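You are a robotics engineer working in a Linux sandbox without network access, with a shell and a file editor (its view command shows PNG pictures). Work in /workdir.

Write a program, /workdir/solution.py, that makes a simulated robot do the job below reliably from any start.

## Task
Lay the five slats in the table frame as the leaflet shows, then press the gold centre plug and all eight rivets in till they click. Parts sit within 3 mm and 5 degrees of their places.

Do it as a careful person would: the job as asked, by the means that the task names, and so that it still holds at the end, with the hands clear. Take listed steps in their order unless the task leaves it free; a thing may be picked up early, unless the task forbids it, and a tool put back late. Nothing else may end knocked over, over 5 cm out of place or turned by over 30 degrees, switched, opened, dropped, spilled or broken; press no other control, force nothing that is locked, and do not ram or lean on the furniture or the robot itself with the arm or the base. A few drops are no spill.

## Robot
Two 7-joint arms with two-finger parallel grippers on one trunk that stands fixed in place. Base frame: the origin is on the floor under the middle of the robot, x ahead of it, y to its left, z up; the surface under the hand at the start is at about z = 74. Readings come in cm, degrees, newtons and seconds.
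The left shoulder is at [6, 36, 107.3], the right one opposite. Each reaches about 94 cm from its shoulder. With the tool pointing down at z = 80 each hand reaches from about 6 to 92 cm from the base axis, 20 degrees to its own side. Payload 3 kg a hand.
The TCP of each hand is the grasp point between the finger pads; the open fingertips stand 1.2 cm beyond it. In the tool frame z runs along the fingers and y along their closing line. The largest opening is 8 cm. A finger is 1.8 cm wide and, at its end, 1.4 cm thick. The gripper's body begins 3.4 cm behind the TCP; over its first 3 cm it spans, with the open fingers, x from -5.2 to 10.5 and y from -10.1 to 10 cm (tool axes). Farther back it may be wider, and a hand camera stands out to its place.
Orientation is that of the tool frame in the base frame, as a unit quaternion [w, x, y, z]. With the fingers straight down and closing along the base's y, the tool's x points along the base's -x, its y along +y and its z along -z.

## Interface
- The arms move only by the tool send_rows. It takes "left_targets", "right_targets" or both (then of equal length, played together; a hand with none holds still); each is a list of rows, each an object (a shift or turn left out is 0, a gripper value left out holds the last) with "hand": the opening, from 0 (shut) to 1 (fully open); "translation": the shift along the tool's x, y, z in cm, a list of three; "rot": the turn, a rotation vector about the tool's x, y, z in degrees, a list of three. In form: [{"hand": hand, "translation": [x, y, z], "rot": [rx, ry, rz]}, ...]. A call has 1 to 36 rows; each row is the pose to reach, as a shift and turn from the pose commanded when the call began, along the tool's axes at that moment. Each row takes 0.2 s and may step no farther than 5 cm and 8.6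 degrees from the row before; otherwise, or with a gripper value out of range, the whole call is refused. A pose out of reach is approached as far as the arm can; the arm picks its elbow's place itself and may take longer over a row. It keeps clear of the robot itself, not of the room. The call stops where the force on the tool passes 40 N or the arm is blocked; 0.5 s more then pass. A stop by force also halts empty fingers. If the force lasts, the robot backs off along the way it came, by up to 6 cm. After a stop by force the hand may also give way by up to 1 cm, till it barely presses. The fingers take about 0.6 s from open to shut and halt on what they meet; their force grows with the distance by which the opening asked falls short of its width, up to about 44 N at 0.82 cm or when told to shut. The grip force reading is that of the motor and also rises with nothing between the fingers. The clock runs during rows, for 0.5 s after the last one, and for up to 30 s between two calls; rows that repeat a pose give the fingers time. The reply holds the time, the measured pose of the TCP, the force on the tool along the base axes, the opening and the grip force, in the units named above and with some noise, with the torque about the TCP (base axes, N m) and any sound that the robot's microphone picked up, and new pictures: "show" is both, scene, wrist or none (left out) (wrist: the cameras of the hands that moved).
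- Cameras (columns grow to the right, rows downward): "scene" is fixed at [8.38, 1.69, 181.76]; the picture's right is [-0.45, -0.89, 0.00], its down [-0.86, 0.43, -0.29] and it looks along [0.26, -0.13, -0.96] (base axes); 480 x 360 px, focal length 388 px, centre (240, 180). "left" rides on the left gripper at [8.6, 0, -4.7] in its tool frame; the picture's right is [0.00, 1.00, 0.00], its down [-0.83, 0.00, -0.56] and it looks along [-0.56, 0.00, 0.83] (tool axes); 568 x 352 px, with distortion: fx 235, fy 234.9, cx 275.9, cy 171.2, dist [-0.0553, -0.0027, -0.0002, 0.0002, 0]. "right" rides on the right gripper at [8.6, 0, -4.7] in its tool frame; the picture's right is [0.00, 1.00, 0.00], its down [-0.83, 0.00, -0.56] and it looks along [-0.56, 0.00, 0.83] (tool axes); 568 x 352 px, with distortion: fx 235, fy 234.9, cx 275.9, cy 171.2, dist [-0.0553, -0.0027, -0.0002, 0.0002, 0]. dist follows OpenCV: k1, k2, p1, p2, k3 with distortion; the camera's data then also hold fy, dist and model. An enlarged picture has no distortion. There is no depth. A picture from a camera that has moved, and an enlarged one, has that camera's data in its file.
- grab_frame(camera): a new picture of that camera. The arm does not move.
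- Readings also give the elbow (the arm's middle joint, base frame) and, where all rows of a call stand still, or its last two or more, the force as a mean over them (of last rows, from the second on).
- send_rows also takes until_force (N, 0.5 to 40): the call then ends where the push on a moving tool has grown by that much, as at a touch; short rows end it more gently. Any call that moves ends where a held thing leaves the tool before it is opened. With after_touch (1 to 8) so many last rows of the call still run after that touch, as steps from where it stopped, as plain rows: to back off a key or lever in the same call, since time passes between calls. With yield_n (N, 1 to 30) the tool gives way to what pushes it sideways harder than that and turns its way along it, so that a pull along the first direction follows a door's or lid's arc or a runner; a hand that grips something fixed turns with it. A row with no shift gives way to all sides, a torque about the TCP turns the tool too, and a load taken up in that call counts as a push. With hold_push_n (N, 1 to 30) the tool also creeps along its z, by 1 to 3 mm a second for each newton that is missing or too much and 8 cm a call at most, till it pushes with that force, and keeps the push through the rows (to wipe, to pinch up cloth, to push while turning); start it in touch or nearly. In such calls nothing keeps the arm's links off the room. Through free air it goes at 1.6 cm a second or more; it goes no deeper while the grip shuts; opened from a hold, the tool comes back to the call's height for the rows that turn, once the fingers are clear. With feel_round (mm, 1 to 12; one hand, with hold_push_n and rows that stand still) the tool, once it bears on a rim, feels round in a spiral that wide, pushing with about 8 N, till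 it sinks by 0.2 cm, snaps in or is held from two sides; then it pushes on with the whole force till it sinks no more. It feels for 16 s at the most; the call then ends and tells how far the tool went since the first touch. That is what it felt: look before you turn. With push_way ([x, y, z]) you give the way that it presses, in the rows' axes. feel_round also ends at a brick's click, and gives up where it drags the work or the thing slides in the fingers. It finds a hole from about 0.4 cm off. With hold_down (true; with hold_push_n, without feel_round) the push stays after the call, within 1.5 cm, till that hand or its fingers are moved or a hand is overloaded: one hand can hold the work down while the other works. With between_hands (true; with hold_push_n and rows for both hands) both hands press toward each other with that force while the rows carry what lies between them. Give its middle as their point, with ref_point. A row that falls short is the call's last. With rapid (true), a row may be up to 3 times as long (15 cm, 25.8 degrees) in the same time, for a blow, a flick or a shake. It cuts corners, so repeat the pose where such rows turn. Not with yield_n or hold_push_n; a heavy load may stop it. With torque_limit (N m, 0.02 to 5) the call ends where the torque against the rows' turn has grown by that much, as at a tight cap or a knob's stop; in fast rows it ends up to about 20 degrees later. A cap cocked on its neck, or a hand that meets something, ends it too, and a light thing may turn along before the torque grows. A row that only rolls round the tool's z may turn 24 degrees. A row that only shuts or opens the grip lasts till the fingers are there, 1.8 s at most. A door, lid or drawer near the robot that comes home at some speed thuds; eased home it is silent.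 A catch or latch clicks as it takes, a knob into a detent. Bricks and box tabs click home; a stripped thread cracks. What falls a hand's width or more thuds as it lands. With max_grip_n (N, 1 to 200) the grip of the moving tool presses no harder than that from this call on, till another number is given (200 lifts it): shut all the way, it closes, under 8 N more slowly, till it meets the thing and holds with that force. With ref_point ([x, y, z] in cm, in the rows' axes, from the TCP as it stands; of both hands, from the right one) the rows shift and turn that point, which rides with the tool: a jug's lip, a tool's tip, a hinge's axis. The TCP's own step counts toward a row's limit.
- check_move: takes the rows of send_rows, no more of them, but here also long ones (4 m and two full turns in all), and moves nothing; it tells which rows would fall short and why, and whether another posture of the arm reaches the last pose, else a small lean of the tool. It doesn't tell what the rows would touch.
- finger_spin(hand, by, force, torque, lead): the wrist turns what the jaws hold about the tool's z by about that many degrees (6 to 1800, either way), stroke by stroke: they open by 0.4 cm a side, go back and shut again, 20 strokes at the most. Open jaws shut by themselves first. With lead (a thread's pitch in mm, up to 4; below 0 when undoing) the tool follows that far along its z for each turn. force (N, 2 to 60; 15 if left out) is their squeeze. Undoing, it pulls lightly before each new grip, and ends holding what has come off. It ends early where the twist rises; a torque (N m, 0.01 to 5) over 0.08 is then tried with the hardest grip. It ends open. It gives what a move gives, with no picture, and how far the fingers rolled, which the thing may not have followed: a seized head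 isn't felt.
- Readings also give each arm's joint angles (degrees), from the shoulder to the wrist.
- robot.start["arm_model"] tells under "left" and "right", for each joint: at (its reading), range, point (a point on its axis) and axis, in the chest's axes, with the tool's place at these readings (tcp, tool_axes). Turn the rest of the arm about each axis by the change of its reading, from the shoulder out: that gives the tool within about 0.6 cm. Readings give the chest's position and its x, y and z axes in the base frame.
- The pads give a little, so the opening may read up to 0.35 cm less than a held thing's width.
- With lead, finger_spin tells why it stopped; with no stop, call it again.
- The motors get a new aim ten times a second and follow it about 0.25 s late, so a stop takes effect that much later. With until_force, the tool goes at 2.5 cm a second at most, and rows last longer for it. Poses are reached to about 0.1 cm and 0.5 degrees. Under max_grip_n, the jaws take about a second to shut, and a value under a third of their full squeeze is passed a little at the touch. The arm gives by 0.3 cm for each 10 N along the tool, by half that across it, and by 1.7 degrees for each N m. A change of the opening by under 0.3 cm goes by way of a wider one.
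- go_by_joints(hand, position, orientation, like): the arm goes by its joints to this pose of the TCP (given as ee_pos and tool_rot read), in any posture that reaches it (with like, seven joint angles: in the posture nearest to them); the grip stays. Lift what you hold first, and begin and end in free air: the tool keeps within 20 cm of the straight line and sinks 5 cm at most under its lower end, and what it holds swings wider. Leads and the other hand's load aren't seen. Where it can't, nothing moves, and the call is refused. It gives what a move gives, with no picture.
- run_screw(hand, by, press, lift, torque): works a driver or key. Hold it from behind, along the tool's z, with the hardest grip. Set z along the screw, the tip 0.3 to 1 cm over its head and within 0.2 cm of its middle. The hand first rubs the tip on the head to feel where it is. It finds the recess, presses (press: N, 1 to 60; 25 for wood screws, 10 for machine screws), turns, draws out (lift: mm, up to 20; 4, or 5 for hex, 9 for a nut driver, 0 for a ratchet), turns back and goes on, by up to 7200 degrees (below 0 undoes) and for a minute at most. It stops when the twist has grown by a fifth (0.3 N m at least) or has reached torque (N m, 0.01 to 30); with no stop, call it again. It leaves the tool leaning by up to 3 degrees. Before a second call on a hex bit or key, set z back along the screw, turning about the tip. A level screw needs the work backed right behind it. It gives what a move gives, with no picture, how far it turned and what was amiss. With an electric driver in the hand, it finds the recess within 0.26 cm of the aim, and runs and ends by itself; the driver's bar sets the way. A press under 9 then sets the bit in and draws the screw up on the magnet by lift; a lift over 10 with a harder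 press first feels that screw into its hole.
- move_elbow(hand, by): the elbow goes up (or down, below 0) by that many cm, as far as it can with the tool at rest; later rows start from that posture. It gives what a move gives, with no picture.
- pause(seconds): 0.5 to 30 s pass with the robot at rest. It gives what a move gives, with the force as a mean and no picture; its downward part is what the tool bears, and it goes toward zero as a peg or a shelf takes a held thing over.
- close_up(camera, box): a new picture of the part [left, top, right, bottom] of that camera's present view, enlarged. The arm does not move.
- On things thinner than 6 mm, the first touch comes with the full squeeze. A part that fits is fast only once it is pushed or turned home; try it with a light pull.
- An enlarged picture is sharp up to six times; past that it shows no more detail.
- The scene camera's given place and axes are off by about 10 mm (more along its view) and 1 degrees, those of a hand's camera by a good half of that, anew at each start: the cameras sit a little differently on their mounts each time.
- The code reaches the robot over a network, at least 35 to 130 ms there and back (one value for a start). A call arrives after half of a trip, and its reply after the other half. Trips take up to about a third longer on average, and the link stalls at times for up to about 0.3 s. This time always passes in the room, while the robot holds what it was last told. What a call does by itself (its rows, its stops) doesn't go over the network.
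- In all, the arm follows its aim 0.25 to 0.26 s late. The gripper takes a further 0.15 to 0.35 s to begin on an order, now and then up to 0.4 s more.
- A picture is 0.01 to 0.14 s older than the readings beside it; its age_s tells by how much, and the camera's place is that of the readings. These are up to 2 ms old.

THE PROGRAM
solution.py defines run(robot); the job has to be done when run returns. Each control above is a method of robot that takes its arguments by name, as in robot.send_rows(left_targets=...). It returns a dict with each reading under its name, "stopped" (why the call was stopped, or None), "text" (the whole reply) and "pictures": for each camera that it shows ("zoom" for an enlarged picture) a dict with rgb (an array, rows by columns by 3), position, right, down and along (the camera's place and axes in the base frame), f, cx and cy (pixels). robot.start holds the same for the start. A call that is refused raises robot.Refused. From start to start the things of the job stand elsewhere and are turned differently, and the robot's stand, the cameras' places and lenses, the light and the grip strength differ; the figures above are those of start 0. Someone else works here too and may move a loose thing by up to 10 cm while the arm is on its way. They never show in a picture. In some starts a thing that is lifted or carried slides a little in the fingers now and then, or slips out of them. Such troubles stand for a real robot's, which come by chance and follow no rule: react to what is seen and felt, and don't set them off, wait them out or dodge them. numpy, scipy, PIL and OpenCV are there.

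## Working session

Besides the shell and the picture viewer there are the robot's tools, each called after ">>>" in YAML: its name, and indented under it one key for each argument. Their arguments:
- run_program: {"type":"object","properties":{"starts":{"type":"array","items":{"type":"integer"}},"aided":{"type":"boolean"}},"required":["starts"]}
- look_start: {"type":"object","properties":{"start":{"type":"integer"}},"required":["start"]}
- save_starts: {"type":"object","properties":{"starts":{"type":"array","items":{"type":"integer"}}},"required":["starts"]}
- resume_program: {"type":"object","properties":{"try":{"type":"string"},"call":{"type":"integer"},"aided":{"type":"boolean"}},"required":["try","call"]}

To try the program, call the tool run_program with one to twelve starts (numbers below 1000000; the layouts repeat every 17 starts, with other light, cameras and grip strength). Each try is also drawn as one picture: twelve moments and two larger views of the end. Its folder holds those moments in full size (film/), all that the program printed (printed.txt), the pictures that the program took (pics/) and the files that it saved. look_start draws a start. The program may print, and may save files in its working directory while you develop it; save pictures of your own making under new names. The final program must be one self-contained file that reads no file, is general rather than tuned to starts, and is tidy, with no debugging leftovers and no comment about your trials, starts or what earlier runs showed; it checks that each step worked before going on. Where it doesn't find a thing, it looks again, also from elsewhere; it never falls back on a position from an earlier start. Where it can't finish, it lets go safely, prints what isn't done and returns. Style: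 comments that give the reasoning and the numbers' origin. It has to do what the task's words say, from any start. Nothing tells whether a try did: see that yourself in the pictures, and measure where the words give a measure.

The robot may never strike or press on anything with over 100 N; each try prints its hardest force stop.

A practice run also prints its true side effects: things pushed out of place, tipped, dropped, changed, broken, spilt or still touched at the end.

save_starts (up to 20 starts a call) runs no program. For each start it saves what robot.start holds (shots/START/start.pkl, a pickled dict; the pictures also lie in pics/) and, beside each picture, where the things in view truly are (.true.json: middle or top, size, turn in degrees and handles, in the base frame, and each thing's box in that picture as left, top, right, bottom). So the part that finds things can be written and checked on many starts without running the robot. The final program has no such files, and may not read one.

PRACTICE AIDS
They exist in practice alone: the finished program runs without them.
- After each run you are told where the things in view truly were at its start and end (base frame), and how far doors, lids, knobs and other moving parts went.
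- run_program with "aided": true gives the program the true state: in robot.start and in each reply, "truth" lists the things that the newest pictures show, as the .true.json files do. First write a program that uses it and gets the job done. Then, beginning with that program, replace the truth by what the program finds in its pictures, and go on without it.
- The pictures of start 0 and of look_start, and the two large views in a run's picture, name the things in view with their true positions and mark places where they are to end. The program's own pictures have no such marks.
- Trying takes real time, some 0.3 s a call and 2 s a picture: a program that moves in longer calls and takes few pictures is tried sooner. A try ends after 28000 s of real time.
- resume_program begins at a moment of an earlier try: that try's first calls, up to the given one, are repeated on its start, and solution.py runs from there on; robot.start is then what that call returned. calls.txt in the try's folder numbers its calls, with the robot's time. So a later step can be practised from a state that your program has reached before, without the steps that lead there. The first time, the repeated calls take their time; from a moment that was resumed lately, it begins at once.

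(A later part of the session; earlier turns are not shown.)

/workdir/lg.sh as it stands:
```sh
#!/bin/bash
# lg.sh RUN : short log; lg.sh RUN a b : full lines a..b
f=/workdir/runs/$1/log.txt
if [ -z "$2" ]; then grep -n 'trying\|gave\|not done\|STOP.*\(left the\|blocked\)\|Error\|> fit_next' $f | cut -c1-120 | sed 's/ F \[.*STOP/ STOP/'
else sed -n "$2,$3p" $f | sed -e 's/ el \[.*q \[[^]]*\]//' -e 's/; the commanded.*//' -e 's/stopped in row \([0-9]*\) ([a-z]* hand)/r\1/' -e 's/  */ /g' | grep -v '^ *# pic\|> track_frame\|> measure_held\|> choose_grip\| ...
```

```bash
cd /workdir && W=140 ./lg.sh 016_start12 100 2000 | grep -v '^ *\. t\|measure_held \[\|fit_slat\|!! \(fit_next\|fetch\|lay\|hover\)\|> recover\|> fetch\|> lay_slat\|> hover\|> measure\|< hover\|> pick\|> resting\|> set_down\|> fit_next' | sed 's/cpu.*//' | head -120
```

```text
 < measure <long slat P[56. 12.2 76.48] y0.0 l0.5 q1.00 f0> 
 < choose_grip [left, Grip(P[0. 0. 0.2] y180.0 l0.0 open 4.6 c0.5)] 
trying: DROP long slat [0.1 8.2 8. ]
trying again: the long slat is no longer square in the fingers
 > scan right [55.95 -5.29 75.13] [17, 17] 0
 < scan None P[85.93 -4.59 74.03] y1.0 l0.0
 < measure <long slat P[56.02 -2.68 80.4 ] y0.1 l0.3 q0.98 f0> 
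 < choose_grip [right, Grip(P[0. 0. 0.2] y180.0 l0.0 open 5.6 c0.0)] 
 < measure_held None P[-0.13 -0.04 0.18] y180.0 l0.2 axis [-0.02 0.18] 
 ~ fit 8 track_frame [v32] n 181 share 0.69 0.78 d [0.03 0.02 0. ] [0. 0. 0.04]
 < track_frame None P[55.99 -8. 78.41] y0.1 l0.0 
 < measure <long slat P[55.91 -8.07 79.77] y0.1 l0.5 q0.99 f0> 
 ~ fit 11 track_frame [v33, v34] n 763 share 0.91 0.92 d [-0.01 -0.01 0. ] [ 0. 0. -0.03]
 < track_frame None P[55.98 -8.01 78.41] y0.1 l0.0 
 < measure <middling slat P[ 56. -28.22 76.45] y-179.9 l0.5 q1.00 f0> 
 < choose_grip [right, Grip(P[0. 0. 0.2] y-0.0 l0.0 open 4.6 c0.5)] 
 !! pick the middling slat is not where it was
trying again: the middling slat is not where it was
trying again: the middling slat is not where it was
 > scan right [ 56. -28.22 75.13] [17, 17] 15
 < scan None P[85.93 -4.59 74.03] y1.0 l0.0
 < measure <middling slat P[ 51.23 -29.29 76.44] y-180.0 l0.8 q1.00 f0> 
 < choose_grip [right, Grip(P[-7.9 0. -1.31] y-0.0 l12.0 open 5.6 c4.2)] 
 < measure_held None P[-7.86 0. -1.31] y-0.2 l12.2 axis [12.09 -0.04] 
 ~ fit 19 track_frame [v48] n 48 share 0.94 0.94 d [-0.06 -0. 0. ] [0. 0. 0.08]
 ~ fit 20 track_frame [v48] n 170 share 0.86 0.93 d [0.02 0.02 0. ] [0. 0. 0.01]
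 < track_frame None P[55.95 -8. 78.41] y0.2 l0.0 
 < measure <middling slat P[ 55.94 -13.51 79.86] y-179.7 l0.5 q1.00 f0> 
 ~ fit 23 track_frame [v49, v50] n 254 share 0.97 0.97 d [0.08 0.04 0. ] [ 0. 0. -0.5]
 ~ fit 24 track_frame [v49, v50] n 628 share 0.86 0.82 d [-0.02 -0.06 0. ] [0. 0. 0.15]
 < track_frame None P[56.01 -8.02 78.41] y-0.2 l0.0 
 < measure <middling slat P[55.97 19.18 76.54] y0.0 l0.4 q0.97 f0> 
 < choose_grip [left, Grip(P[0. 0. 0.2] y180.0 l0.0 open 5.6 c0.0)] 
 < measure_held None P[-0.07 -0.02 0.2 ] y-179.9 l0.2 axis [0.17 0.09] 
 ~ fit 28 track_frame [v54] n 83 share 0.45 0.49 d [ 0.26 -0.09 0. ] [ 0. 0. -0.64]
 ~ fit 29 track_frame [v54] n 111 share 0.17 0.28 d [ 0.08 -0.01 0. ] [0. 0. 0.]
 < track_frame None P[56.01 -8.02 78.41] y-0.2 l0.0 
trying again: the table frame is not where it was
 < resting_pose P[55.99 17.99 76.53] y0.0 l0.0 
 > find_frame_again left
 ~ fit 30 track_frame [v55, v56] n 492 share 0.83 0.83 d [-0.03 0.1 0. ] [ 0. 0. -0.37]
 ~ fit 31 track_frame [v55, v56] n 636 share 0.87 0.86 d [ 0.05 -0.04 0. ] [0. 0. 0.04]
 < track_frame None P[56.02 -7.96 78.41] y-0.3 l0.0 
 < measure <middling slat P[56. 17.98 76.52] y-0.1 l0.9 q0.95 f0> 
 < choose_grip [left, Grip(P[0. 0. 0.2] y180.0 l0.0 open 5.6 c0.0)] 
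 < measure_held None P[-0.05 -0.01 0.2 ] y179.9 l0.2 axis [-0.1 -0.19] 
 ~ fit 35 track_frame [v60] n 80 share 0.50 0.57 d [ 0.21 -0.12 0. ] [ 0. 0. -0.36]
 ~ fit 36 track_frame [v60] n 111 share 0.15 0.25 d [ 0.09 -0. 0. ] [0. 0. 0.]
 < track_frame None P[56.02 -7.96 78.41] y-0.3 l0.0 
trying again: the table frame is not where it was
 < resting_pose P[55.99 17.99 76.53] y0.0 l0.0 
 > find_frame_again left
 ~ fit 37 track_frame [v61, v62] n 492 share 0.85 0.84 d [-0.04 0.01 0. ] [ 0. 0. -0.45]
 ~ fit 38 track_frame [v61, v62] n 637 share 0.88 0.86 d [ 0.02 -0.03 0. ] [0. 0. 0.04]
 < track_frame None P[56. -7.98 78.41] y-0.4 l0.0 
 < measure <middling slat P[55.92 17.97 76.53] y-0.2 l0.4 q1.00 f0> 
 < choose_grip [left, Grip(P[0. 0. 0.2] y180.0 l0.0 open 5.6 c0.0)] 
 < measure_held None P[ 0.02 -0.02 0.21] y179.8 l0.3 axis [0.2 0.23] 
 ~ fit 44 track_frame [v66] n 79 share 0.39 0.50 d [ 0.01 -0.14 0. ] [ 0. 0. -0.12]
 ~ fit 45 track_frame [v66] n 112 share 0.19 0.25 d [-0.06 -0.01 0. ] [0. 0. 0.]
 < track_frame None P[56. -7.98 78.41] y-0.4 l0.0 
trying again: the table frame is not where it was
 < resting_pose P[55.99 17.99 76.53] y0.0 l0.0 
 > find_frame_again left
 ~ fit 46 track_frame [v67, v68] n 492 share 0.82 0.82 d [0.02 0.06 0. ] [ 0. 0. -0.36]
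 ~ fit 47 track_frame [v67, v68] n 634 share 0.86 0.82 d [ 0.01 -0.05 0. ] [0. 0. 0.03]
 < track_frame None P[56.03 -7.96 78.41] y-0.3 l0.0 
 < measure <middling slat P[55.98 17.96 76.57] y-0.1 l0.7 q0.98 f0> 
 < choose_grip [left, Grip(P[0. 0. 0.2] y180.0 l0.0 open 5.6 c0.0)] 
 < measure_held None P[-0.05 -0.01 0.26] y-179.9 l0.3 axis [-0.17 -0.19] 
 ~ fit 51 track_frame [v72] n 78 share 0.45 0.51 d [ 0.17 -0.16 0. ] [ 0. 0. -0.48]
 ~ fit 52 track_frame [v72] n 111 share 0.16 0.27 d [ 0.14 -0.01 0. ] [0. 0. 0.]
 < track_frame None P[56.03 -7.96 78.41] y-0.3 l0.0 
trying again: the table frame is not where it was
 < resting_pose P[55.99 17.99 76.53] y0.0 l0.0 
 !! set_down r11: the held thing left the tool
 !! recover r11: the held thing left the tool
trying again: r11: the held thing left the tool
 > find_frame_again left
 ~ fit 53 track_frame [v73, v74] n 492 share 0.85 0.84 d [-0.02 0.02 0. ] [ 0. 0. -0.39]
 ~ fit 54 track_frame [v73, v74] n 637 share 0.87 0.87 d [ 0.01 -0.05 0. ] [0. 0. 0.05]
 < track_frame None P[56.02 -7.99 78.41] y-0.3 l0.0 
 > scan left [55.93 18.06 75.13] [17, 17] 15
 < scan None P[85.93 -4.59 74.03] y1.0 l0.0
 < measure <middling slat P[55.86 13.35 76.49] y-0.0 l1.2 q0.92 f0> 
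 < choose_grip [left, Grip(P[0. 0. 0.2] y180.0 l0.0 open 5.6 c0.0)] 
 < measure_held None P[-0. -0.01 0.19] y179.9 l0.0 axis [-0. -0.02] 
 ~ fit 58 track_frame [v83] n 79 share 0.44 0.52 d [ 0.02 -0.08 0. ] [ 0. 0. -0.27]
 ~ fit 59 track_frame [v83] n 114 share 0.18 0.24 d [-0.1 0.02 0. ] [0. 0. 0.]
 < track_frame None P[56.02 -7.99 78.41] y-0.3 l0.0 
trying again: the table frame is not where it was
 < resting_pose P[55.99 17.99 76.53] y0.0 l0.0 
 > find_frame_again left
 ~ fit 60 track_frame [v84, v85] n 492 share 0.87 0.87 d [-0.05 0.03 0. ] [ 0. 0. -0.41]
 ~ fit 61 track_frame [v84, v85] n 635 share 0.89 0.88 d [ 0.01 -0.02 0. ] [0. 0. 0.06]
 < track_frame None P[55.99 -7.98 78.41] y-0.3 l0.0 
 < measure <middling slat P[55.98 17.93 76.55] y-0.0 l0.4 q0.98 f0> 
 < choose_grip [left, Grip(P[0. 0. 0.2] y180.0 l0.0 open 5.6 c0.0)] 
 < measure_held None P[-0.04 -0.02 0.26] y179.8 l0.3 axis [0.27 0.07] 
 ~ fit 65 track_frame [v89] n 80 share 0.42 0.51 d [ 0.01 -0.12 0. ] [ 0. 0. -0.21]
 ~ fit 66 track_frame [v89] n 112 share 0.16 0.21 d [-0.04 0.01 0. ] [0. 0. 0.]
 < track_frame None P[55.99 -7.98 78.41] y-0.3 l0.0 
trying again: the table frame is not where it was
 < resting_pose P[55.99 17.99 76.53] y0.0 l0.0 
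 > find_frame_again left
 ~ fit 67 track_frame [v90, v91] n 492 share 0.83 0.83 d [-0.01 0.05 0. ] [ 0. 0. -0.4]
 ~ fit 68 track_frame [v90, v91] n 638 share 0.89 0.88 d [ 0.01 -0.06 0. ] [0. 0. 0.05]
 < track_frame None P[55.99 -7.99 78.41] y-0.4 l0.0 
 < measure <middling slat P[56. 18. 76.53] y0.0 l0.9 q0.89 f0> 
 < choose_grip [left, Grip(P[0. 0. 0.2] y180.0 l0.0 open 5.6 c0.0)] 
trying again: r9: the held thing left the tool
 > scan right [56.06 -2.33 75.13] [17, 17] 15
 < scan None P[85.93 -4.59 74.03] y1.0 l0.0
 < measure <middling slat P[55.82 9.82 76.5 ] y0.1 l0.3 q0.98 f0> 
 < choose_grip [left, Grip(P[7.12 0. 3.68] y180.0 l24.0 open 4.6 c6.2)] 
 < measure_held None P[7.14 0. 3.64] y-179.9 l23.7 axis [23.07 0.25] 
 ~ fit 74 track_frame [v103] n 121 share 0.47 0.49 d [ 0.16 -0.01 0. ] [ 0. 0. -0.16]
 ~ fit 75 track_frame [v103] n 104 share 0.58 0.42 d [-0.18 0.11 0. ] [0. 0. 0.01]
 < track_frame None P[55.97 -7.89 78.41] y-0.5 l0.0 
 < measure <middling slat P[56. -2.53 79.95] y-0.0 l1.1 q0.99 f0> 
```

```bash
cd /workdir && python3 vw.py 016_start12 a.png 3 f28 f29 f74 f75 f19 f20 >/dev/null; grep -n 'picture 54\|picture 103' -B2 runs/016_start12/log.txt | cut -c1-170; W=140 ./lg.sh 016_start12 100 2000 | grep -v '^ *\. t\|measure_held \[\|fit_slat\|!! \(fit_next\|fetch\|lay\|hover\)\|> recover\|> fetch\|> lay_slat\|> hover\|> measure\|< hover\|> pick\|> resting\|> set_down\|> fit_next' | sed 's/cpu.*//' | sed -n 121,160p
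```

```text
375-   . t430   l 4 [55.85 19.17 86.5 ] y0 l1 F [-0.2  0.9 -0.4] gap 3.98 el [ 22.  31. 136.] q [ 16  16   3 132  -2  32  20]  
376-   . t433   l 12 [55.97 -2.49 82.57] y-0 l0 F [-0.8 -0.3 -0.9] gap 3.98 el [ 26.  22. 129.] q [ 32  34   6 109  -6  38  41]  
377:   # picture 54 f180
--
831-   . t876   l 2 [63.84  9.96 86.57] y0 l24 F [-0.5 -0.2 -1.9] gap 3.95 el [ 32.  26. 125.] q [21 42  1 84  8 76 19]  
832-   . t878   l 9 [64.07 -2.48 82.91] y-0 l24 F [ 0.3 -0.2 -0.6] gap 3.95 el [ 33.  21. 117.] q [28 58  4 62  8 81 28]  
833:   # picture 103 f180
 ~ fit 78 track_frame [v104, v105] n 478 share 0.80 0.80 d [ 0.03 -0.11 0. ] [0. 0. 0.2]
 ~ fit 79 track_frame [v104, v105] n 501 share 0.66 0.64 d [-0. 0. 0.] [0. 0. 0.05]
 < track_frame None P[56. -7.99 78.41] y-0.2 l0.0 
 < measure <short slat P[71.38 39.11 76.2 ] y-76.0 l4.9 q0.99 f0> 
 < choose_grip [left, Grip(P[1.11 0. 0.2 ] y180.0 l0.0 open 5.6 c0.4)] 
 < measure_held None P[ 1.16 -0.02 0.16] y179.9 l0.1 axis [-0.03 -0.04] 
 ~ fit 83 track_frame [v109] n 111 share 0.63 0.60 d [ 0.01 -0.22 0. ] [ 0. 0. -0.52]
 ~ fit 84 track_frame [v109] n 16 share 0.06 0.06 d [ 0.02 -0. 0. ] [0. 0. 0.]
 < track_frame None P[56.01 -8.22 78.41] y-0.8 l0.0 
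 < measure <short slat P[56.16 2.9 80.15] y-0.7 l6.5 q0.98 f0> 
 ~ fit 87 track_frame [v110, v111] n 682 share 0.68 0.67 d [-0.02 0.2 0. ] [0. 0. 0.5]
 ~ fit 88 track_frame [v110, v111] n 230 share 0.60 0.39 d [0.02 0.04 0. ] [0. 0. 0.01]
 < track_frame None P[56.01 -7.98 78.41] y-0.3 l0.0 
trying again: the short slat does not lie in its seat
 < measure <short slat P[56.14 2.9 80.23] y-0.8 l7.9 q0.91 f0> 
 < choose_grip [left, Grip(P[0. 0. 0.6] y180.0 l0.0 open 4.6 c2.5)] 
 < measure_held None P[-0.07 -0.01 0.7 ] y179.8 l0.4 axis [ 0.16 -0.33] 
 ~ fit 117 track_frame [v115] n 145 share 0.69 0.68 d [ 0.14 -0.16 0. ] [ 0. 0. -0.54]
 ~ fit 118 track_frame [v115] n 31 share 0.00 0.00 d [-0. 0. 0.] [ 0. 0. -0.]
 < track_frame None P[56.16 -8.14 78.41] y-0.8 l0.0 
 < measure <short slat P[56.22 3.03 79.96] y-0.7 l0.7 q0.99 f0> 
 ~ fit 121 track_frame [v116, v117] n 648 share 0.67 0.66 d [-0.15 0.1 0. ] [0. 0. 0.59]
 ~ fit 122 track_frame [v116, v117] n 258 share 0.71 0.65 d [0.04 0.03 0. ] [0. 0. 0.03]
 < track_frame None P[56.05 -8.01 78.41] y-0.2 l0.0 
 < measure <short slat P[ 56. -35.22 76.35] y-179.9 l0.0 q0.96 f0> 
 < choose_grip [right, Grip(P[0. 0. 0.2] y-0.0 l0.0 open 5.6 c0.0)] 
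trying: DROP short slat [ -0. -11.9 8.1]
trying again: the short slat is no longer square in the fingers
 > scan right [ 56.12 -19.08 75.13] [17, 17] 0
 < scan None P[85.93 -4.59 74.03] y1.0 l0.0
 < measure <short slat P[ 56.16 -19.01 79.81] y-179.8 l0.2 q0.99 f0> 
 > shove <short slat P[ 56.16 -19.01 79.81] y-179.8 l0.2 q0.97 f1>
 !! shove there is no room for the fingers round the short slat
trying again: there is no room for the fingers round the short slat
 < measure <short slat P[ 56.16 -18.99 79.85] y-179.8 l0.3 q0.98 f0> 
 > shove <short slat P[ 56.16 -18.99 79.85] y-179.8 l0.3 q0.97 f2>
 !! shove there is no room for the fingers round the short slat
trying again: there is no room for the fingers round the short slat
 < measure <short slat P[ 56.16 -18.98 79.8 ] y-179.8 l0.5 q0.98 f0> 
 > shove <short slat P[ 56.16 -18.98 79.8 ] y-179.8 l0.5 q0.97 f3>
```

View /workdir/my/a.png

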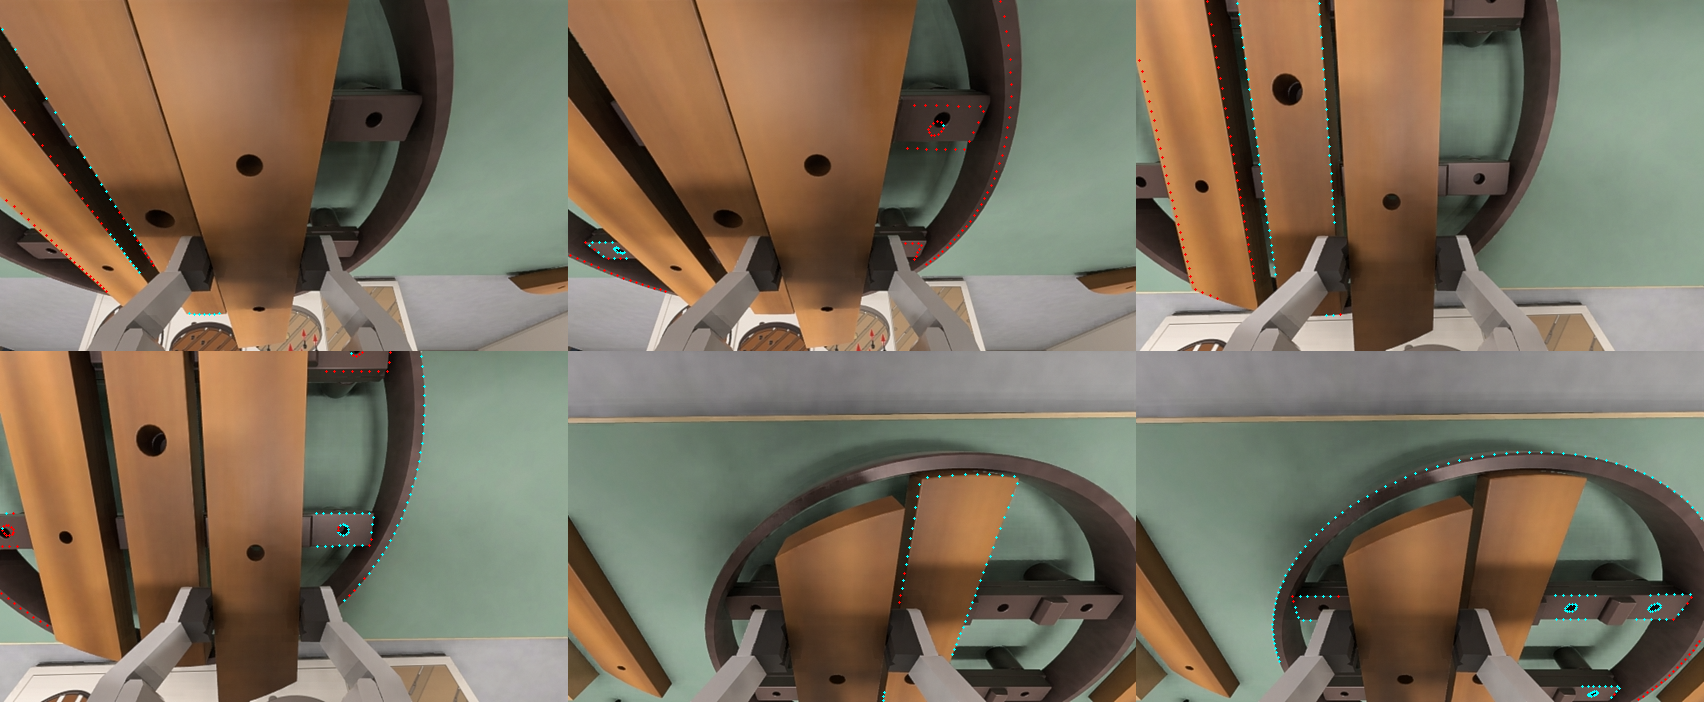

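```bash
cd /workdir && grep -n 'HEARD\|trying\|> press\|> pick <\(rivet\|plug\)\|find_hole \[v\|is_home' runs/016_start8/log.txt | sed -e 's/ el \[.*//' -e 's/  */ /g' | cut -c1-135 | sed -n 2,90p
```

```text
353: . t293 HEARD ['thud'] r 3 [ 48.94 -16.69 86.43] y0 l1 F [-0.4 -0.2 -0.2] gap 4.53
359:trying again: the middling slat is no longer square in the fingers
415:trying again: the middling slat had to be moved for a better grip
653: > pick <plug P[ 49.48 -45.32 77.62] y0.0 l0.0 q0.83 f1> right Grip(P[0. 0. 0.85] y180.0 l0.0 open 4.2 c0.0)
665:trying: DROP plug [ 2.8 -37.5 8. ]
672:trying again: the plug is no longer square in the fingers
779:trying again: the plug is not where it was
818: > pick <plug P[ 49. -45.18 76.5 ] y0.1 l70.3 q0.88 f1> right Grip(P[ 0.23 -0.84 0.1 ] y179.9 l70.8 open 4.3 c3.8)
839:trying again: the plug had to be moved for a better grip
854: > pick <plug P[ 45.89 -27.03 76.48] y2.5 l69.4 q0.88 f2> right Grip(P[0. 0. 0.85] y172.9 l25.0 open 4.2 c5.3)
883: ~ fit 186 find_hole [v97] n 139 share 0.96 0.96 d [-0.05 0.01 0. ] [0. 0. 0.]
891: > press Place[0. 0. 1.8] 1
896: . t896 HEARD ['snap'] r 22 [45.96 -2.99 82.04] y0 l0 F [-0.1 0.7 0.1] gap 0.01
909:trying again: the rivet is not where it was
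950: > pick <rivet P[ 62.78 -23.31 77.61] y0.0 l0.0 q0.92 f1> right Grip(P[0. 0. 0.85] y180.0 l0.0 open 2.8 c0.0)
969: ~ fit 189 find_hole [v108] n 74 share 1.00 1.00 d [0.03 0.01 0. ] [0. 0. 0.]
977: > press Place[ 5.2 -11. 1.8] 2
981: . t999 HEARD ['snap'] r 22 [ 51.14 -13.93 82.04] y0 l0 F [-0.1 -0.1 -0.4] gap 0.02
996: > pick <rivet P[ 57.59 -35.62 77.59] y0.0 l0.0 q0.98 f1> right Grip(P[0. 0. 0.85] y180.0 l0.0 open 2.8 c0.0)
1007:trying: DROP rivet [ 5.2 -5.5 8. ]
1014:trying again: the rivet is no longer square in the fingers
1056: > pick <rivet P[ 56.98 -44.91 77.58] y0.0 l0.0 q0.96 f1> right Grip(P[0. 0. 0.85] y180.0 l0.0 open 2.8 c0.0)
1077: ~ fit 193 find_hole [v120] n 91 share 0.99 0.99 d [ 0.09 -0.04 0. ] [0. 0. 0.]
1085: > press Place[ -5.2 -11. 1.8] 3
1090: . t1131 HEARD ['snap'] r 22 [ 40.75 -14.02 82.05] y-0 l0 F [-0.1 0.1 0.3] gap 0.00
1107: > pick <rivet P[ 44.88 -46.82 76.49] y0.0 l0.0 q0.88 f1> right Grip(P[0. 0. 0.85] y-104.9 l8.0 open 2.8 c1.1)
1130: ~ fit 196 find_hole [v124] n 89 share 1.00 1.00 d [-0.16 0. 0. ] [0. 0. 0.]
1139: > press Place[-5.2 -5.5 1.8] 4
1143: . t1197 HEARD ['snap'] r 22 [40.88 -8.51 82.06] y0 l0 F [-0.4 0. 0.6] gap 0.01
1158: > pick <rivet P[51.24 -8.51 80.28] y0.0 l0.0 q0.99 f1> right Grip(P[0. 0. 1.] y180.0 l0.0 open 2.8 c1.0)
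1164: . t1222 HEARD ['snap'] r 5 [51.18 -8.49 81.28] y-0 l0 F [-2.8 0.1 -0.7] gap 1.19
1165: . t1223 HEARD ['pop'] r 5 [51.27 -8.48 83.84] y-0 l0 F [0. 0. 0.1] gap 1.19
1169:trying: DROP rivet [ 5.1 -5.5 8. ]
1176:trying again: the rivet is no longer square in the fingers
1210: > pick <rivet P[51.21 -8.51 80.38] y0.0 l0.0 q0.99 f1> right Grip(P[0. 0. 0.85] y180.0 l0.0 open 2.8 c0.0)
1229: ~ fit 200 find_hole [v136] n 76 share 1.00 1.00 d [-0.04 0.02 0. ] [0. 0. 0.]
1235: . t1312 HEARD ['pop'] r 5 [51.4 -8.49 82.13] y1 l1 F [-3. 0.3 -1.6] gap 1.24
1241: > press Place[ 5.2 -5.5 1.8] 7
1247: . t1332 HEARD ['snap'] r 22 [51.29 -8.5 82.05] y0 l1 F [0.6 0.4 0.3] gap 0.00
1265: > pick <rivet P[62. 37.48 77.7 ] y0.0 l0.0 q0.89 f1> left Grip(P[0. 0. 0.85] y-135.0 l0.0 open 2.8 c0.0)
1278:trying: DROP rivet [ 8.2 19.3 8.1]
1285:trying again: the rivet is no longer square in the fingers
1320: > pick <rivet P[39.29 44.09 76.6 ] y0.0 l0.0 q0.89 f1> left Grip(P[0. 0. 0.85] y180.0 l8.0 open 2.8 c1.1)
1342: ~ fit 204 find_hole [v148] n 61 share 1.00 1.00 d [ 0.02 -0. 0. ] [0. 0. 0.]
1350: > press Place[ 5.2 11. 1.8] 9
1354: . t1454 HEARD ['snap'] l 22 [51.18 8.02 82.05] y0 l0 F [0.3 0.5 0.2] gap 0.02
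1371: > pick <rivet P[55.98 46.69 76.61] y0.0 l0.0 q0.89 f1> left Grip(P[0. 0. 0.85] y-105.0 l0.0 open 2.8 c0.0)
1383:trying: DROP rivet [10.2 48.6 8.1]
1384: . t1486 HEARD ['thud'] l 3 [55.26 39.93 86.54] y64 l0 F [-0.2 0.3 -1.3] gap 1.84
1390:trying again: the rivet is no longer square in the fingers
1422:trying again: the rivet is not where it was
1454: > pick <rivet P[55.71 49.15 74.8 ] y1.3 l78.2 q0.91 f2> left Grip(P[0. 0. 0.58] y-91.3 l78.2 open 2.3 c0.1)
1476:trying again: the rivet had to be moved for a better grip
1491: > pick <rivet P[53.26 14. 77.64] y0.0 l0.0 q0.93 f1> left Grip(P[0. 0. 0.85] y-135.0 l0.0 open 2.8 c0.0)
1510: ~ fit 209 find_hole [v170] n 72 share 1.00 1.00 d [ 0.1 -0.04 0. ] [0. 0. 0.]
1518: > press Place[5.2 5.5 1.8] 11
1523: . t1651 HEARD ['snap'] l 22 [51.29 2.54 82.05] y-0 l0 F [-0.8 -1. -1.2] gap 0.00
1539: > pick <rivet P[61.12 34.29 77.68] y0.0 l0.0 q0.91 f1> left Grip(P[0. 0. 0.85] y180.0 l0.0 open 2.8 c0.0)
1559: ~ fit 212 find_hole [v174] n 88 share 0.91 0.94 d [-0.09 0.02 0. ] [0. 0. 0.]
1567: > press Place[-5.2 11. 1.8] 12
1571: . t1699 HEARD ['snap'] l 22 [40.82 7.85 82.09] y0 l0 F [0. 0.3 0.5] gap 0.03
1587: > pick <rivet P[53.92 23.08 75.95] y-4.5 l78.4 q0.91 f3> left Grip(P[0. 0. 1.] y-177.6 l50.0 open 2.8 c8.1)
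1608: ~ fit 215 find_hole [v178] n 137 share 0.52 0.52 d [ 0.03 -0.07 0. ] [0. 0. 0.]
1612:trying again: the hole in the middling slat is not where it was
1640: ~ fit 219 find_hole [v181] n 137 share 0.74 0.74 d [ 0.08 -0.03 0. ] [0. 0. 0.]
1644:trying again: the hole in the middling slat is not where it was
1650: . t1770 go_by_joints HEARD ['pop'] l 0 [40.17 3.01 86.54] y-43 l49 F [-0.9 -0.1 -0.9] gap 1.20
1681: > pick <rivet P[46.08 23.06 75.91] y-5.8 l78.4 q0.91 f4> left Grip(P[-0.35 0. 0.85] y-177.4 l30.0 open 2.8 c7.4)
1703: ~ fit 224 find_hole [v187] n 173 share 0.80 0.64 d [-0.02 -0.06 0. ] [0. 0. 0.]
1707:trying again: the hole in the middling slat is not where it was
1741: ~ fit 240 find_hole [v190] n 173 share 0.81 0.64 d [-0.02 -0.12 0. ] [0. 0. 0.]
1745:trying again: the hole in the middling slat is not where it was
1782: > pick <rivet P[46.05 23.05 75.88] y-6.5 l78.6 q0.91 f5> left Grip(P[-0.35 0. 1. ] y-176.9 l35.0 open 2.8 c8.5)
1821: ~ fit 261 find_hole [v196] n 179 share 0.86 0.67 d [ 0. -0.1 0. ] [0. 0. 0.]
1825:trying again: the hole in the middling slat is not where it was
1850: ~ fit 268 find_hole [v199] n 178 share 0.78 0.62 d [-0. -0.08 0. ] [0. 0. 0.]
1854:trying again: the hole in the middling slat is not where it was
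1892: > pick <rivet P[45.96 22.98 75.91] y-28.7 l78.1 q0.91 f6> left Grip(P[-0.35 0. 0.85] y-170.5 l30.0 open 2.8 c7.4)
1915: ~ fit 273 find_hole [v205] n 151 share 0.79 0.64 d [-0.02 -0.06 0. ] [0. 0. 0.]
1919:trying again: the hole in the middling slat is not where it was
1941: ~ fit 277 find_hole [v208] n 149 share 0.97 0.92 d [-0.03 -0.08 0. ] [0. 0. 0.]
1950: > press Place[-5.2 5.5 1.8] 14
1955: . t2037 HEARD ['snap'] l 22 [40.81 2.44 82.07] y-0 l0 F [ 0.1 -0.5 0. ] gap 0.00
1968: > is_home [v209, v210] Place[0. 0. 1.8]
1969: ~ fit 280 is_home [v209, v210] n 204 share 0.65 0.65 d [-0.05 0.07 0.55] [0. 0. 0.]
1970: < is_home False cpu 0.1
1971: > press Place[0. 0. 1.8] 15
1974: . t2057 HEARD ['snap'] l 22 [46.02 -2.99 82.05] y-0 l0 F [-0.4 0.8 0. ] gap 0.01
1976: > is_home [v209, v210] Place[-5.2 5.5 1.8]
```

```bash
cd /workdir && sed -n '1158,1168p;1210,1247p;1600,1660p' runs/016_start8/log.txt | grep -v 'measure_held \[\|# pic\|!!\|> measure_held\|> find_hole' | sed -e 's/; the commanded.*//' -e 's/stopped in row \([0-9]*\) ([a-z]* hand)/r\1/' -e 's/  */ /g' -e 's/the force on the tool changed by as much as was asked/UF/' | cut -c1-170; grep -n 'pop' runs/016_start8/calls.txt | cut -c1-300
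```

```text
 > pick <rivet P[51.24 -8.51 80.28] y0.0 l0.0 q0.99 f1> right Grip(P[0. 0. 1.] y180.0 l0.0 open 2.8 c1.0)
 . t1216 r 7 [51.28 -8.48 85.28] y-0 l0 F [0.5 0.7 0.3] gap 2.77 el [ 21. -27. 135.] q [ 28 18 3 131 -2 31 32] 
 ~ fit 197 last_look [v127] n 55 share 1.00 1.00 d [-0.01 0.01 0. ] [0. 0. 0.]
 . t1217 r 3 [51.27 -8.53 82.88] y-0 l0 F [-0.5 0. -0.5] gap 2.77 el [ 22. -26. 134.] q [ 28 21 3 131 -2 28 32] 
 . t1220 r 10 [51.23 -8.51 81.27] y-0 l0 F [0.2 0.1 0. ] gap 2.77 el [ 24. -26. 133.] q [ 28 23 3 131 -2 26 33] uf4 
 . t1222 HEARD ['snap'] r 5 [51.18 -8.49 81.28] y-0 l0 F [-2.8 0.1 -0.7] gap 1.19 el [ 24. -26. 133.] q [ 28 23 3 131 -2 26 33] 
 . t1223 HEARD ['pop'] r 5 [51.27 -8.48 83.84] y-0 l0 F [0. 0. 0.1] gap 1.19 el [ 22. -27. 134.] q [ 28 20 3 131 -2 29 33] 
 > set_pin right
 . t1224 r 1 [51.12 -8.45 86.47] y-0 l0 F [ 0.1 -0.3 -0.9] gap 1.19 el [ 20. -28. 135.] q [ 28 16 3 132 -1 32 32] 
 . t1225 r 1 [51.12 -8.45 86.49] y0 l1 F [ 0.1 0.1 -0.6] gap 1.19 el [ 21. -28. 135.] q [ 28 16 3 131 -2 33 32] 
 > pick <rivet P[51.21 -8.51 80.38] y0.0 l0.0 q0.99 f1> right Grip(P[0. 0. 0.85] y180.0 l0.0 open 2.8 c0.0)
 . t1292 go_by_joints r 0 [50.1 -6.98 90.6 ] y1 l8 F [-0.1 -0.7 0.3] gap 8.00 el [ 19. -28. 136.] q [ 34 13 0 126 -7 47 39] 
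 . t1293 r 5 [51.21 -8.43 85.3 ] y0 l0 F [ 0.3 0.3 -0.4] gap 2.83 el [ 21. -27. 135.] q [ 30 18 1 132 -1 30 32] 
 ~ fit 198 last_look [v135] n 55 share 0.96 0.96 d [0.01 0.01 0. ] [0. 0. 0.01]
 . t1294 r 3 [51.25 -8.46 82.88] y0 l0 F [0.7 0. 0.2] gap 2.83 el [ 22. -26. 134.] q [ 30 21 1 131 -1 28 32] 
 . t1297 r 11 [51.18 -8.51 81.25] y0 l0 F [-0.6 -0.4 -0.3] gap 2.83 el [ 24. -26. 133.] q [ 30 23 1 131 -1 26 32] uf4 
 . t1299 r 5 [51.18 -8.51 81.25] y0 l0 F [-0.9 -0.4 -0.2] gap 1.24 el [ 24. -26. 133.] q [ 30 23 1 131 -1 26 32] 
 . t1301 r 5 [51.2 -8.51 83.8 ] y0 l0 F [ 0.5 -0.3 0.2] gap 1.24 el [ 22. -27. 134.] q [ 30 20 1 132 -1 29 32] 
 > set_pin right
 > hover right 4.70 [1.50, 2.50, 1.50]
 . t1302 r 1 [51.12 -8.5 86.45] y0 l0 F [0.7 0.5 0. ] gap 1.24 el [ 21. -27. 136.] q [ 30 16 1 132 -1 32 32] 
 . t1303 r 4 [51.16 -8.43 85.82] y1 l0 F [-0.7 -0.5 0.4] gap 1.24 el [ 21. -28. 135.] q [ 30 17 1 132 -1 31 31] 
 < measure_held None P[-0.01 -0.02 0.83] y-179.9 l0.9 axis [-0.52 0.68] cpu 0.0
 < hover [Place[ 5.2 -5.5 1.8], P[ 5.2 -5.5 2.05] y0.0 l0.0, v136] cpu 0.4
 ~ fit 200 find_hole [v136] n 76 share 1.00 1.00 d [-0.04 0.02 0. ] [0. 0. 0.]
 < find_hole [ 5.14 -5.5 1.4 ] cpu 0.0
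 . t1304 r 3 [51.18 -8.43 83.55] y1 l1 F [0.2 0.3 0.6] gap 1.24 el [ 22. -27. 134.] q [ 30 20 2 132 -1 27 31] 
 . t1308 r 13 [51.2 -8.49 82.24] y1 l1 F [ 0.6 -0.3 0.6] gap 1.24 el [ 23. -26. 134.] q [ 30 22 1 132 -1 25 31] uf4 
 . t1308 r 1 [51.26 -8.42 82.16] y1 l1 F [ 0. -0.6 -0.3] gap 1.24 el [ 23. -26. 134.] q [ 30 22 1 132 -1 25 31] 
 . t1311 r 11 [51.22 -8.43 81.67] y1 l1 F [-1.8 -0.8 0.3] gap 1.24 el [ 23. -26. 133.] q [ 30 23 1 132 -1 25 31] uf4 STOP r9: UF
 . t1312 HEARD ['pop'] r 5 [51.4 -8.49 82.13] y1 l1 F [-3. 0.3 -1.6] gap 1.24 el [ 23. -26. 134.] q [ 30 22 2 131 -1 26 31] 
 . t1314 r 11 [51.41 -8.45 81.82] y1 l1 F [-1.2 0.3 1.3] gap 1.24 el [ 23. -26. 133.] q [ 30 23 1 131 -1 25 31] uf4 STOP r8: UF
 . t1316 r 5 [51.16 -8.48 82.11] y1 l1 F [ 0. -0.3 0. ] gap 1.24 el [ 23. -26. 134.] q [ 29 22 2 132 0 25 30] 
 . t1319 r 11 [51.19 -8.48 81.27] y1 l1 F [-0.4 0. -0.6] gap 1.24 el [ 23. -26. 133.] q [ 29 23 2 132 0 24 30] uf4 
 . t1320 r 4 [51.19 -8.48 81.28] y1 l1 F [1. 0. 0.9] gap 2.16 el [ 23. -26. 133.] q [ 29 23 2 132 0 24 30] 
 . t1322 r 6 [51.18 -8.55 83.83] y1 l1 F [-0.3 -0.2 0. ] gap 2.16 el [ 22. -27. 134.] q [ 29 20 2 132 0 28 30] 
 > press Place[ 5.2 -5.5 1.8] 7
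 . t1323 r 1 [51.14 -8.56 86.5 ] y1 l1 F [ 0.2 -0.3 -0.1] gap 2.16 el [ 21. -28. 135.] q [ 29 16 2 132 0 31 30] 
 . t1325 r 4 [51.37 -8.53 84.46] y0 l1 F [ 0.6 0.4 -0.4] gap 0.00 el [ 22. -27. 135.] q [ 29 19 2 131 0 30 31] 
 . t1326 r 3 [51.38 -8.51 83.01] y0 l1 F [ 0.6 -0.6 -0.6] gap 0.00 el [ 22. -26. 134.] q [ 29 21 2 131 0 28 31] 
 . t1327 r 3 [51.39 -8.5 83.04] y0 l1 F [ 0.5 -0.1 -0.3] gap 0.00 el [ 22. -26. 134.] q [ 29 21 2 131 0 28 31] 
 . t1328 r 3 [51.32 -8.43 83.06] y0 l1 F [-0.4 0.5 -0.7] gap 0.00 el [ 22. -26. 134.] q [ 29 21 2 131 0 28 31] 
 . t1332 HEARD ['snap'] r 22 [51.29 -8.5 82.05] y0 l1 F [0.6 0.4 0.3] gap 0.00 el [ 23. -26. 133.] q [ 29 22 2 131 0 27 31] uf6 STOP r17: UF
 . t1733 go_by_joints l 0 [45.45 9.82 86.5 ] y-43 l50 F [-0.3 -0.5 -0.5] gap 1.20 el [ 16. 29. 137.] q [ 36 8 -2 146 162 25 -170] 
 . t1736 l 6 [40.26 3.03 85.64] y-43 l50 F [ 0.3 0.1 -0.1] gap 1.20 el [ 3. 16. 133.] q [ 120 30 -67 146 164 28 -136] 
 < measure_held None P[-0.03 -0.01 1.09] y-177.9 l48.7 axis [-43.06 0.05] cpu 0.0
 < hover [Place[-5.2 5.5 1.8], P[-5.2 5.5 2.45] y-45.0 l0.0, v178] cpu 0.6
 ~ fit 215 find_hole [v178] n 137 share 0.52 0.52 d [ 0.03 -0.07 0. ] [0. 0. 0.]
trying again: the hole in the middling slat is not where it was
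> recover
 . t1737 l 3 [40.29 3.04 86.44] y-43 l50 F [0.2 0.4 1.1] gap 1.20 el [ 3. 17. 133.] q [ 122 29 -69 146 163 27 -137] 
 > find_frame_again left
 . t1737 go_by_joints l 0 [40.29 3.04 86.44] y-43 l50 F [0.2 0.4 1.1] gap 1.20 el [ 3. 17. 133.] q [ 122 29 -69 146 163 27 -137] STOP refused: it found no way there; noth
 . t1742 l 15 [ 43.91 -4.97 109.13] y-30 l25 F [-0.5 -0.4 0. ] gap 1.20 el [ 9. 13. 130.] q [102 41 -77 88 34 107 -7] 
 . t1746 go_by_joints l 0 [ 44.03 -4.92 109.05] y-30 l25 F [0.1 0.8 0.8] gap 1.20 el [ 19. 24. 135.] q [41 17 5 90 2 97 17] 
 . t1750 l 15 [ 37. -13.14 106.07] y45 l0 F [ 0.7 -0.2 -1. ] gap 1.20 el [ 12. 26. 138.] q [ 52 6 6 112 0 62 103] 
 > track_frame [v179, v180]
 ~ fit 216 track_frame [v179, v180] n 1011 share 0.76 0.76 d [-0.09 -0.01 0. ] [ 0. 0. -0.43]
 ~ fit 217 track_frame [v179, v180] n 107 share 1.00 1.00 d [0.01 0.01 0. ] [ 0. 0. -0.]
 < track_frame None P[46. -3.02 78.45] y0.6 l0.0 cpu 0.3
> fit_next rivet
 > set_pin left
 > hover left 4.70 [1.50, 2.50, 1.50]
 . t1753 l 7 [ 44.24 4.86 104.58] y7 l21 F [-0.5 -0.7 0.1] gap 1.20 el [ 6. 37. 140.] q [ 45 -16 -6 147 -1 27 46] 
 . t1754 go_by_joints l 0 [ 44.35 4.89 104.52] y7 l21 F [-0.7 -0.8 0.8] gap 1.20 el [ 6. 36. 140.] q [ 38 -16 1 147 4 27 43] 
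 . t1755 l 5 [ 43.89 6.81 103.52] y-17 l34 F [ 0. 0.4 -0.2] gap 1.20 el [ 5. 38. 140.] q [ 45 -18 -7 158 6 6 15] 
 . t1756 go_by_joints l 0 [ 43.9 6.84 103.52] y-17 l34 F [ 0.3 -1.1 -0.6] gap 1.20 el [ 5. 38. 140.] q [ 43 -18 -4 158 10 6 12] 
 . t1761 l 13 [40.2 2.98 85.63] y-43 l49 F [0.3 1.3 0.2] gap 1.20 el [-10. 11. 120.] q [-42 -61 107 150 151 40 -95] 
 < measure_held None P[-0.04 0. 1.09] y-177.6 l47.9 axis [-42.49 0.21] cpu 0.0
 < hover [Place[-5.2 5.5 1.8], P[-5.2 5.5 2.45] y-45.0 l0.0, v181] cpu 0.8
 ~ fit 219 find_hole [v181] n 137 share 0.74 0.74 d [ 0.08 -0.03 0. ] [0. 0. 0.]
trying again: the hole in the middling slat is not where it was
> recover
 . t1763 l 3 [40.2 3.02 86.49] y-43 l49 F [ 0.9 -0.3 -0.6] gap 1.20 el [-10. 11. 121.] q [-42 -60 105 150 150 40 -95] 
 > set_down left
 > resting_pose left
 < resting_pose P[45.98 22.99 75.85] y-4.5 l78.4 cpu 0.6
 . t1770 go_by_joints HEARD ['pop'] l 0 [40.17 3.01 86.54] y-43 l49 F [-0.9 -0.1 -0.9] gap 1.20 el [ 4. 18. 134.] q [ 120 26 -68 146 163 25 -138] 
 . t1775 l 20 [46.23 15.98 86.46] y3 l31 F [-0.3 0.2 0. ] gap 1.20 el [ 17. 16. 131.] q [ 80 35 -60 124 40 77 -4] 
 . t1778 go_by_joints l 0 [46.25 15.96 86.45] y3 l31 F [ 0.3 0. -0.7] gap 1.20 el [ 22. 29. 135.] q [ 22 18 0 126 14 65 16] 
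 . t1780 l 9 [46.44 23. 78.84] y3 l31 F [0.7 0. 0.4] gap 1.20 el [ 26. 30. 132.] q [ 18 26 -3 129 12 56 8] 
 . t1783 l 16 [46.54 23.03 77.44] y3 l31 F [-0.5 -0.2 -0.1] gap 1.18 el [ 27. 30. 131.] q [ 17 28 -2 128 12 54 8] uf3 STOP r13: UF
 . t1785 l 4 [46.49 23.09 77.45] y3 l31 F [ 0.4 -0.1 0.7] gap 2.08 el [ 27. 30. 132.] q [ 17 28 -2 128 12 54 8] 
 . t1787 l 6 [46.46 23.05 79.96] y3 l31 F [-0.1 0.4 -0.4] gap 2.08 el [ 26. 30. 133.] q [ 17 24 -3 129 12 57 8] 
 > find_frame_again left
 . t1788 l 2 [46.46 23.11 86.43] y3 l31 F [ 0.4 0.8 -0.6] gap 2.08 el [ 22. 32. 135.] q [ 17 15 -3 130 10 64 10] 
 . t1790 l 7 [45.01 6.49 99.97] y-16 l25 F [ 0.2 -0.6 0.9] gap 7.96 el [ 17. 29. 137.] q [ 28 9 7 116 6 80 17] 
 . t1791 go_by_joints l 0 [44.98 6.46 99.89] y-17 l26 F [ 0.1 -0.9 -0.7] gap 7.96 el [ 17. 28. 137.] q [ 36 9 -1 115 6 80 16] 
```

```bash
cd /workdir && python3 vw.py 016_start8 a.png 3 f215 f219 f224 f277 v179 v182 v209 v210 v136 >/dev/null
```

```text
(no output)
```

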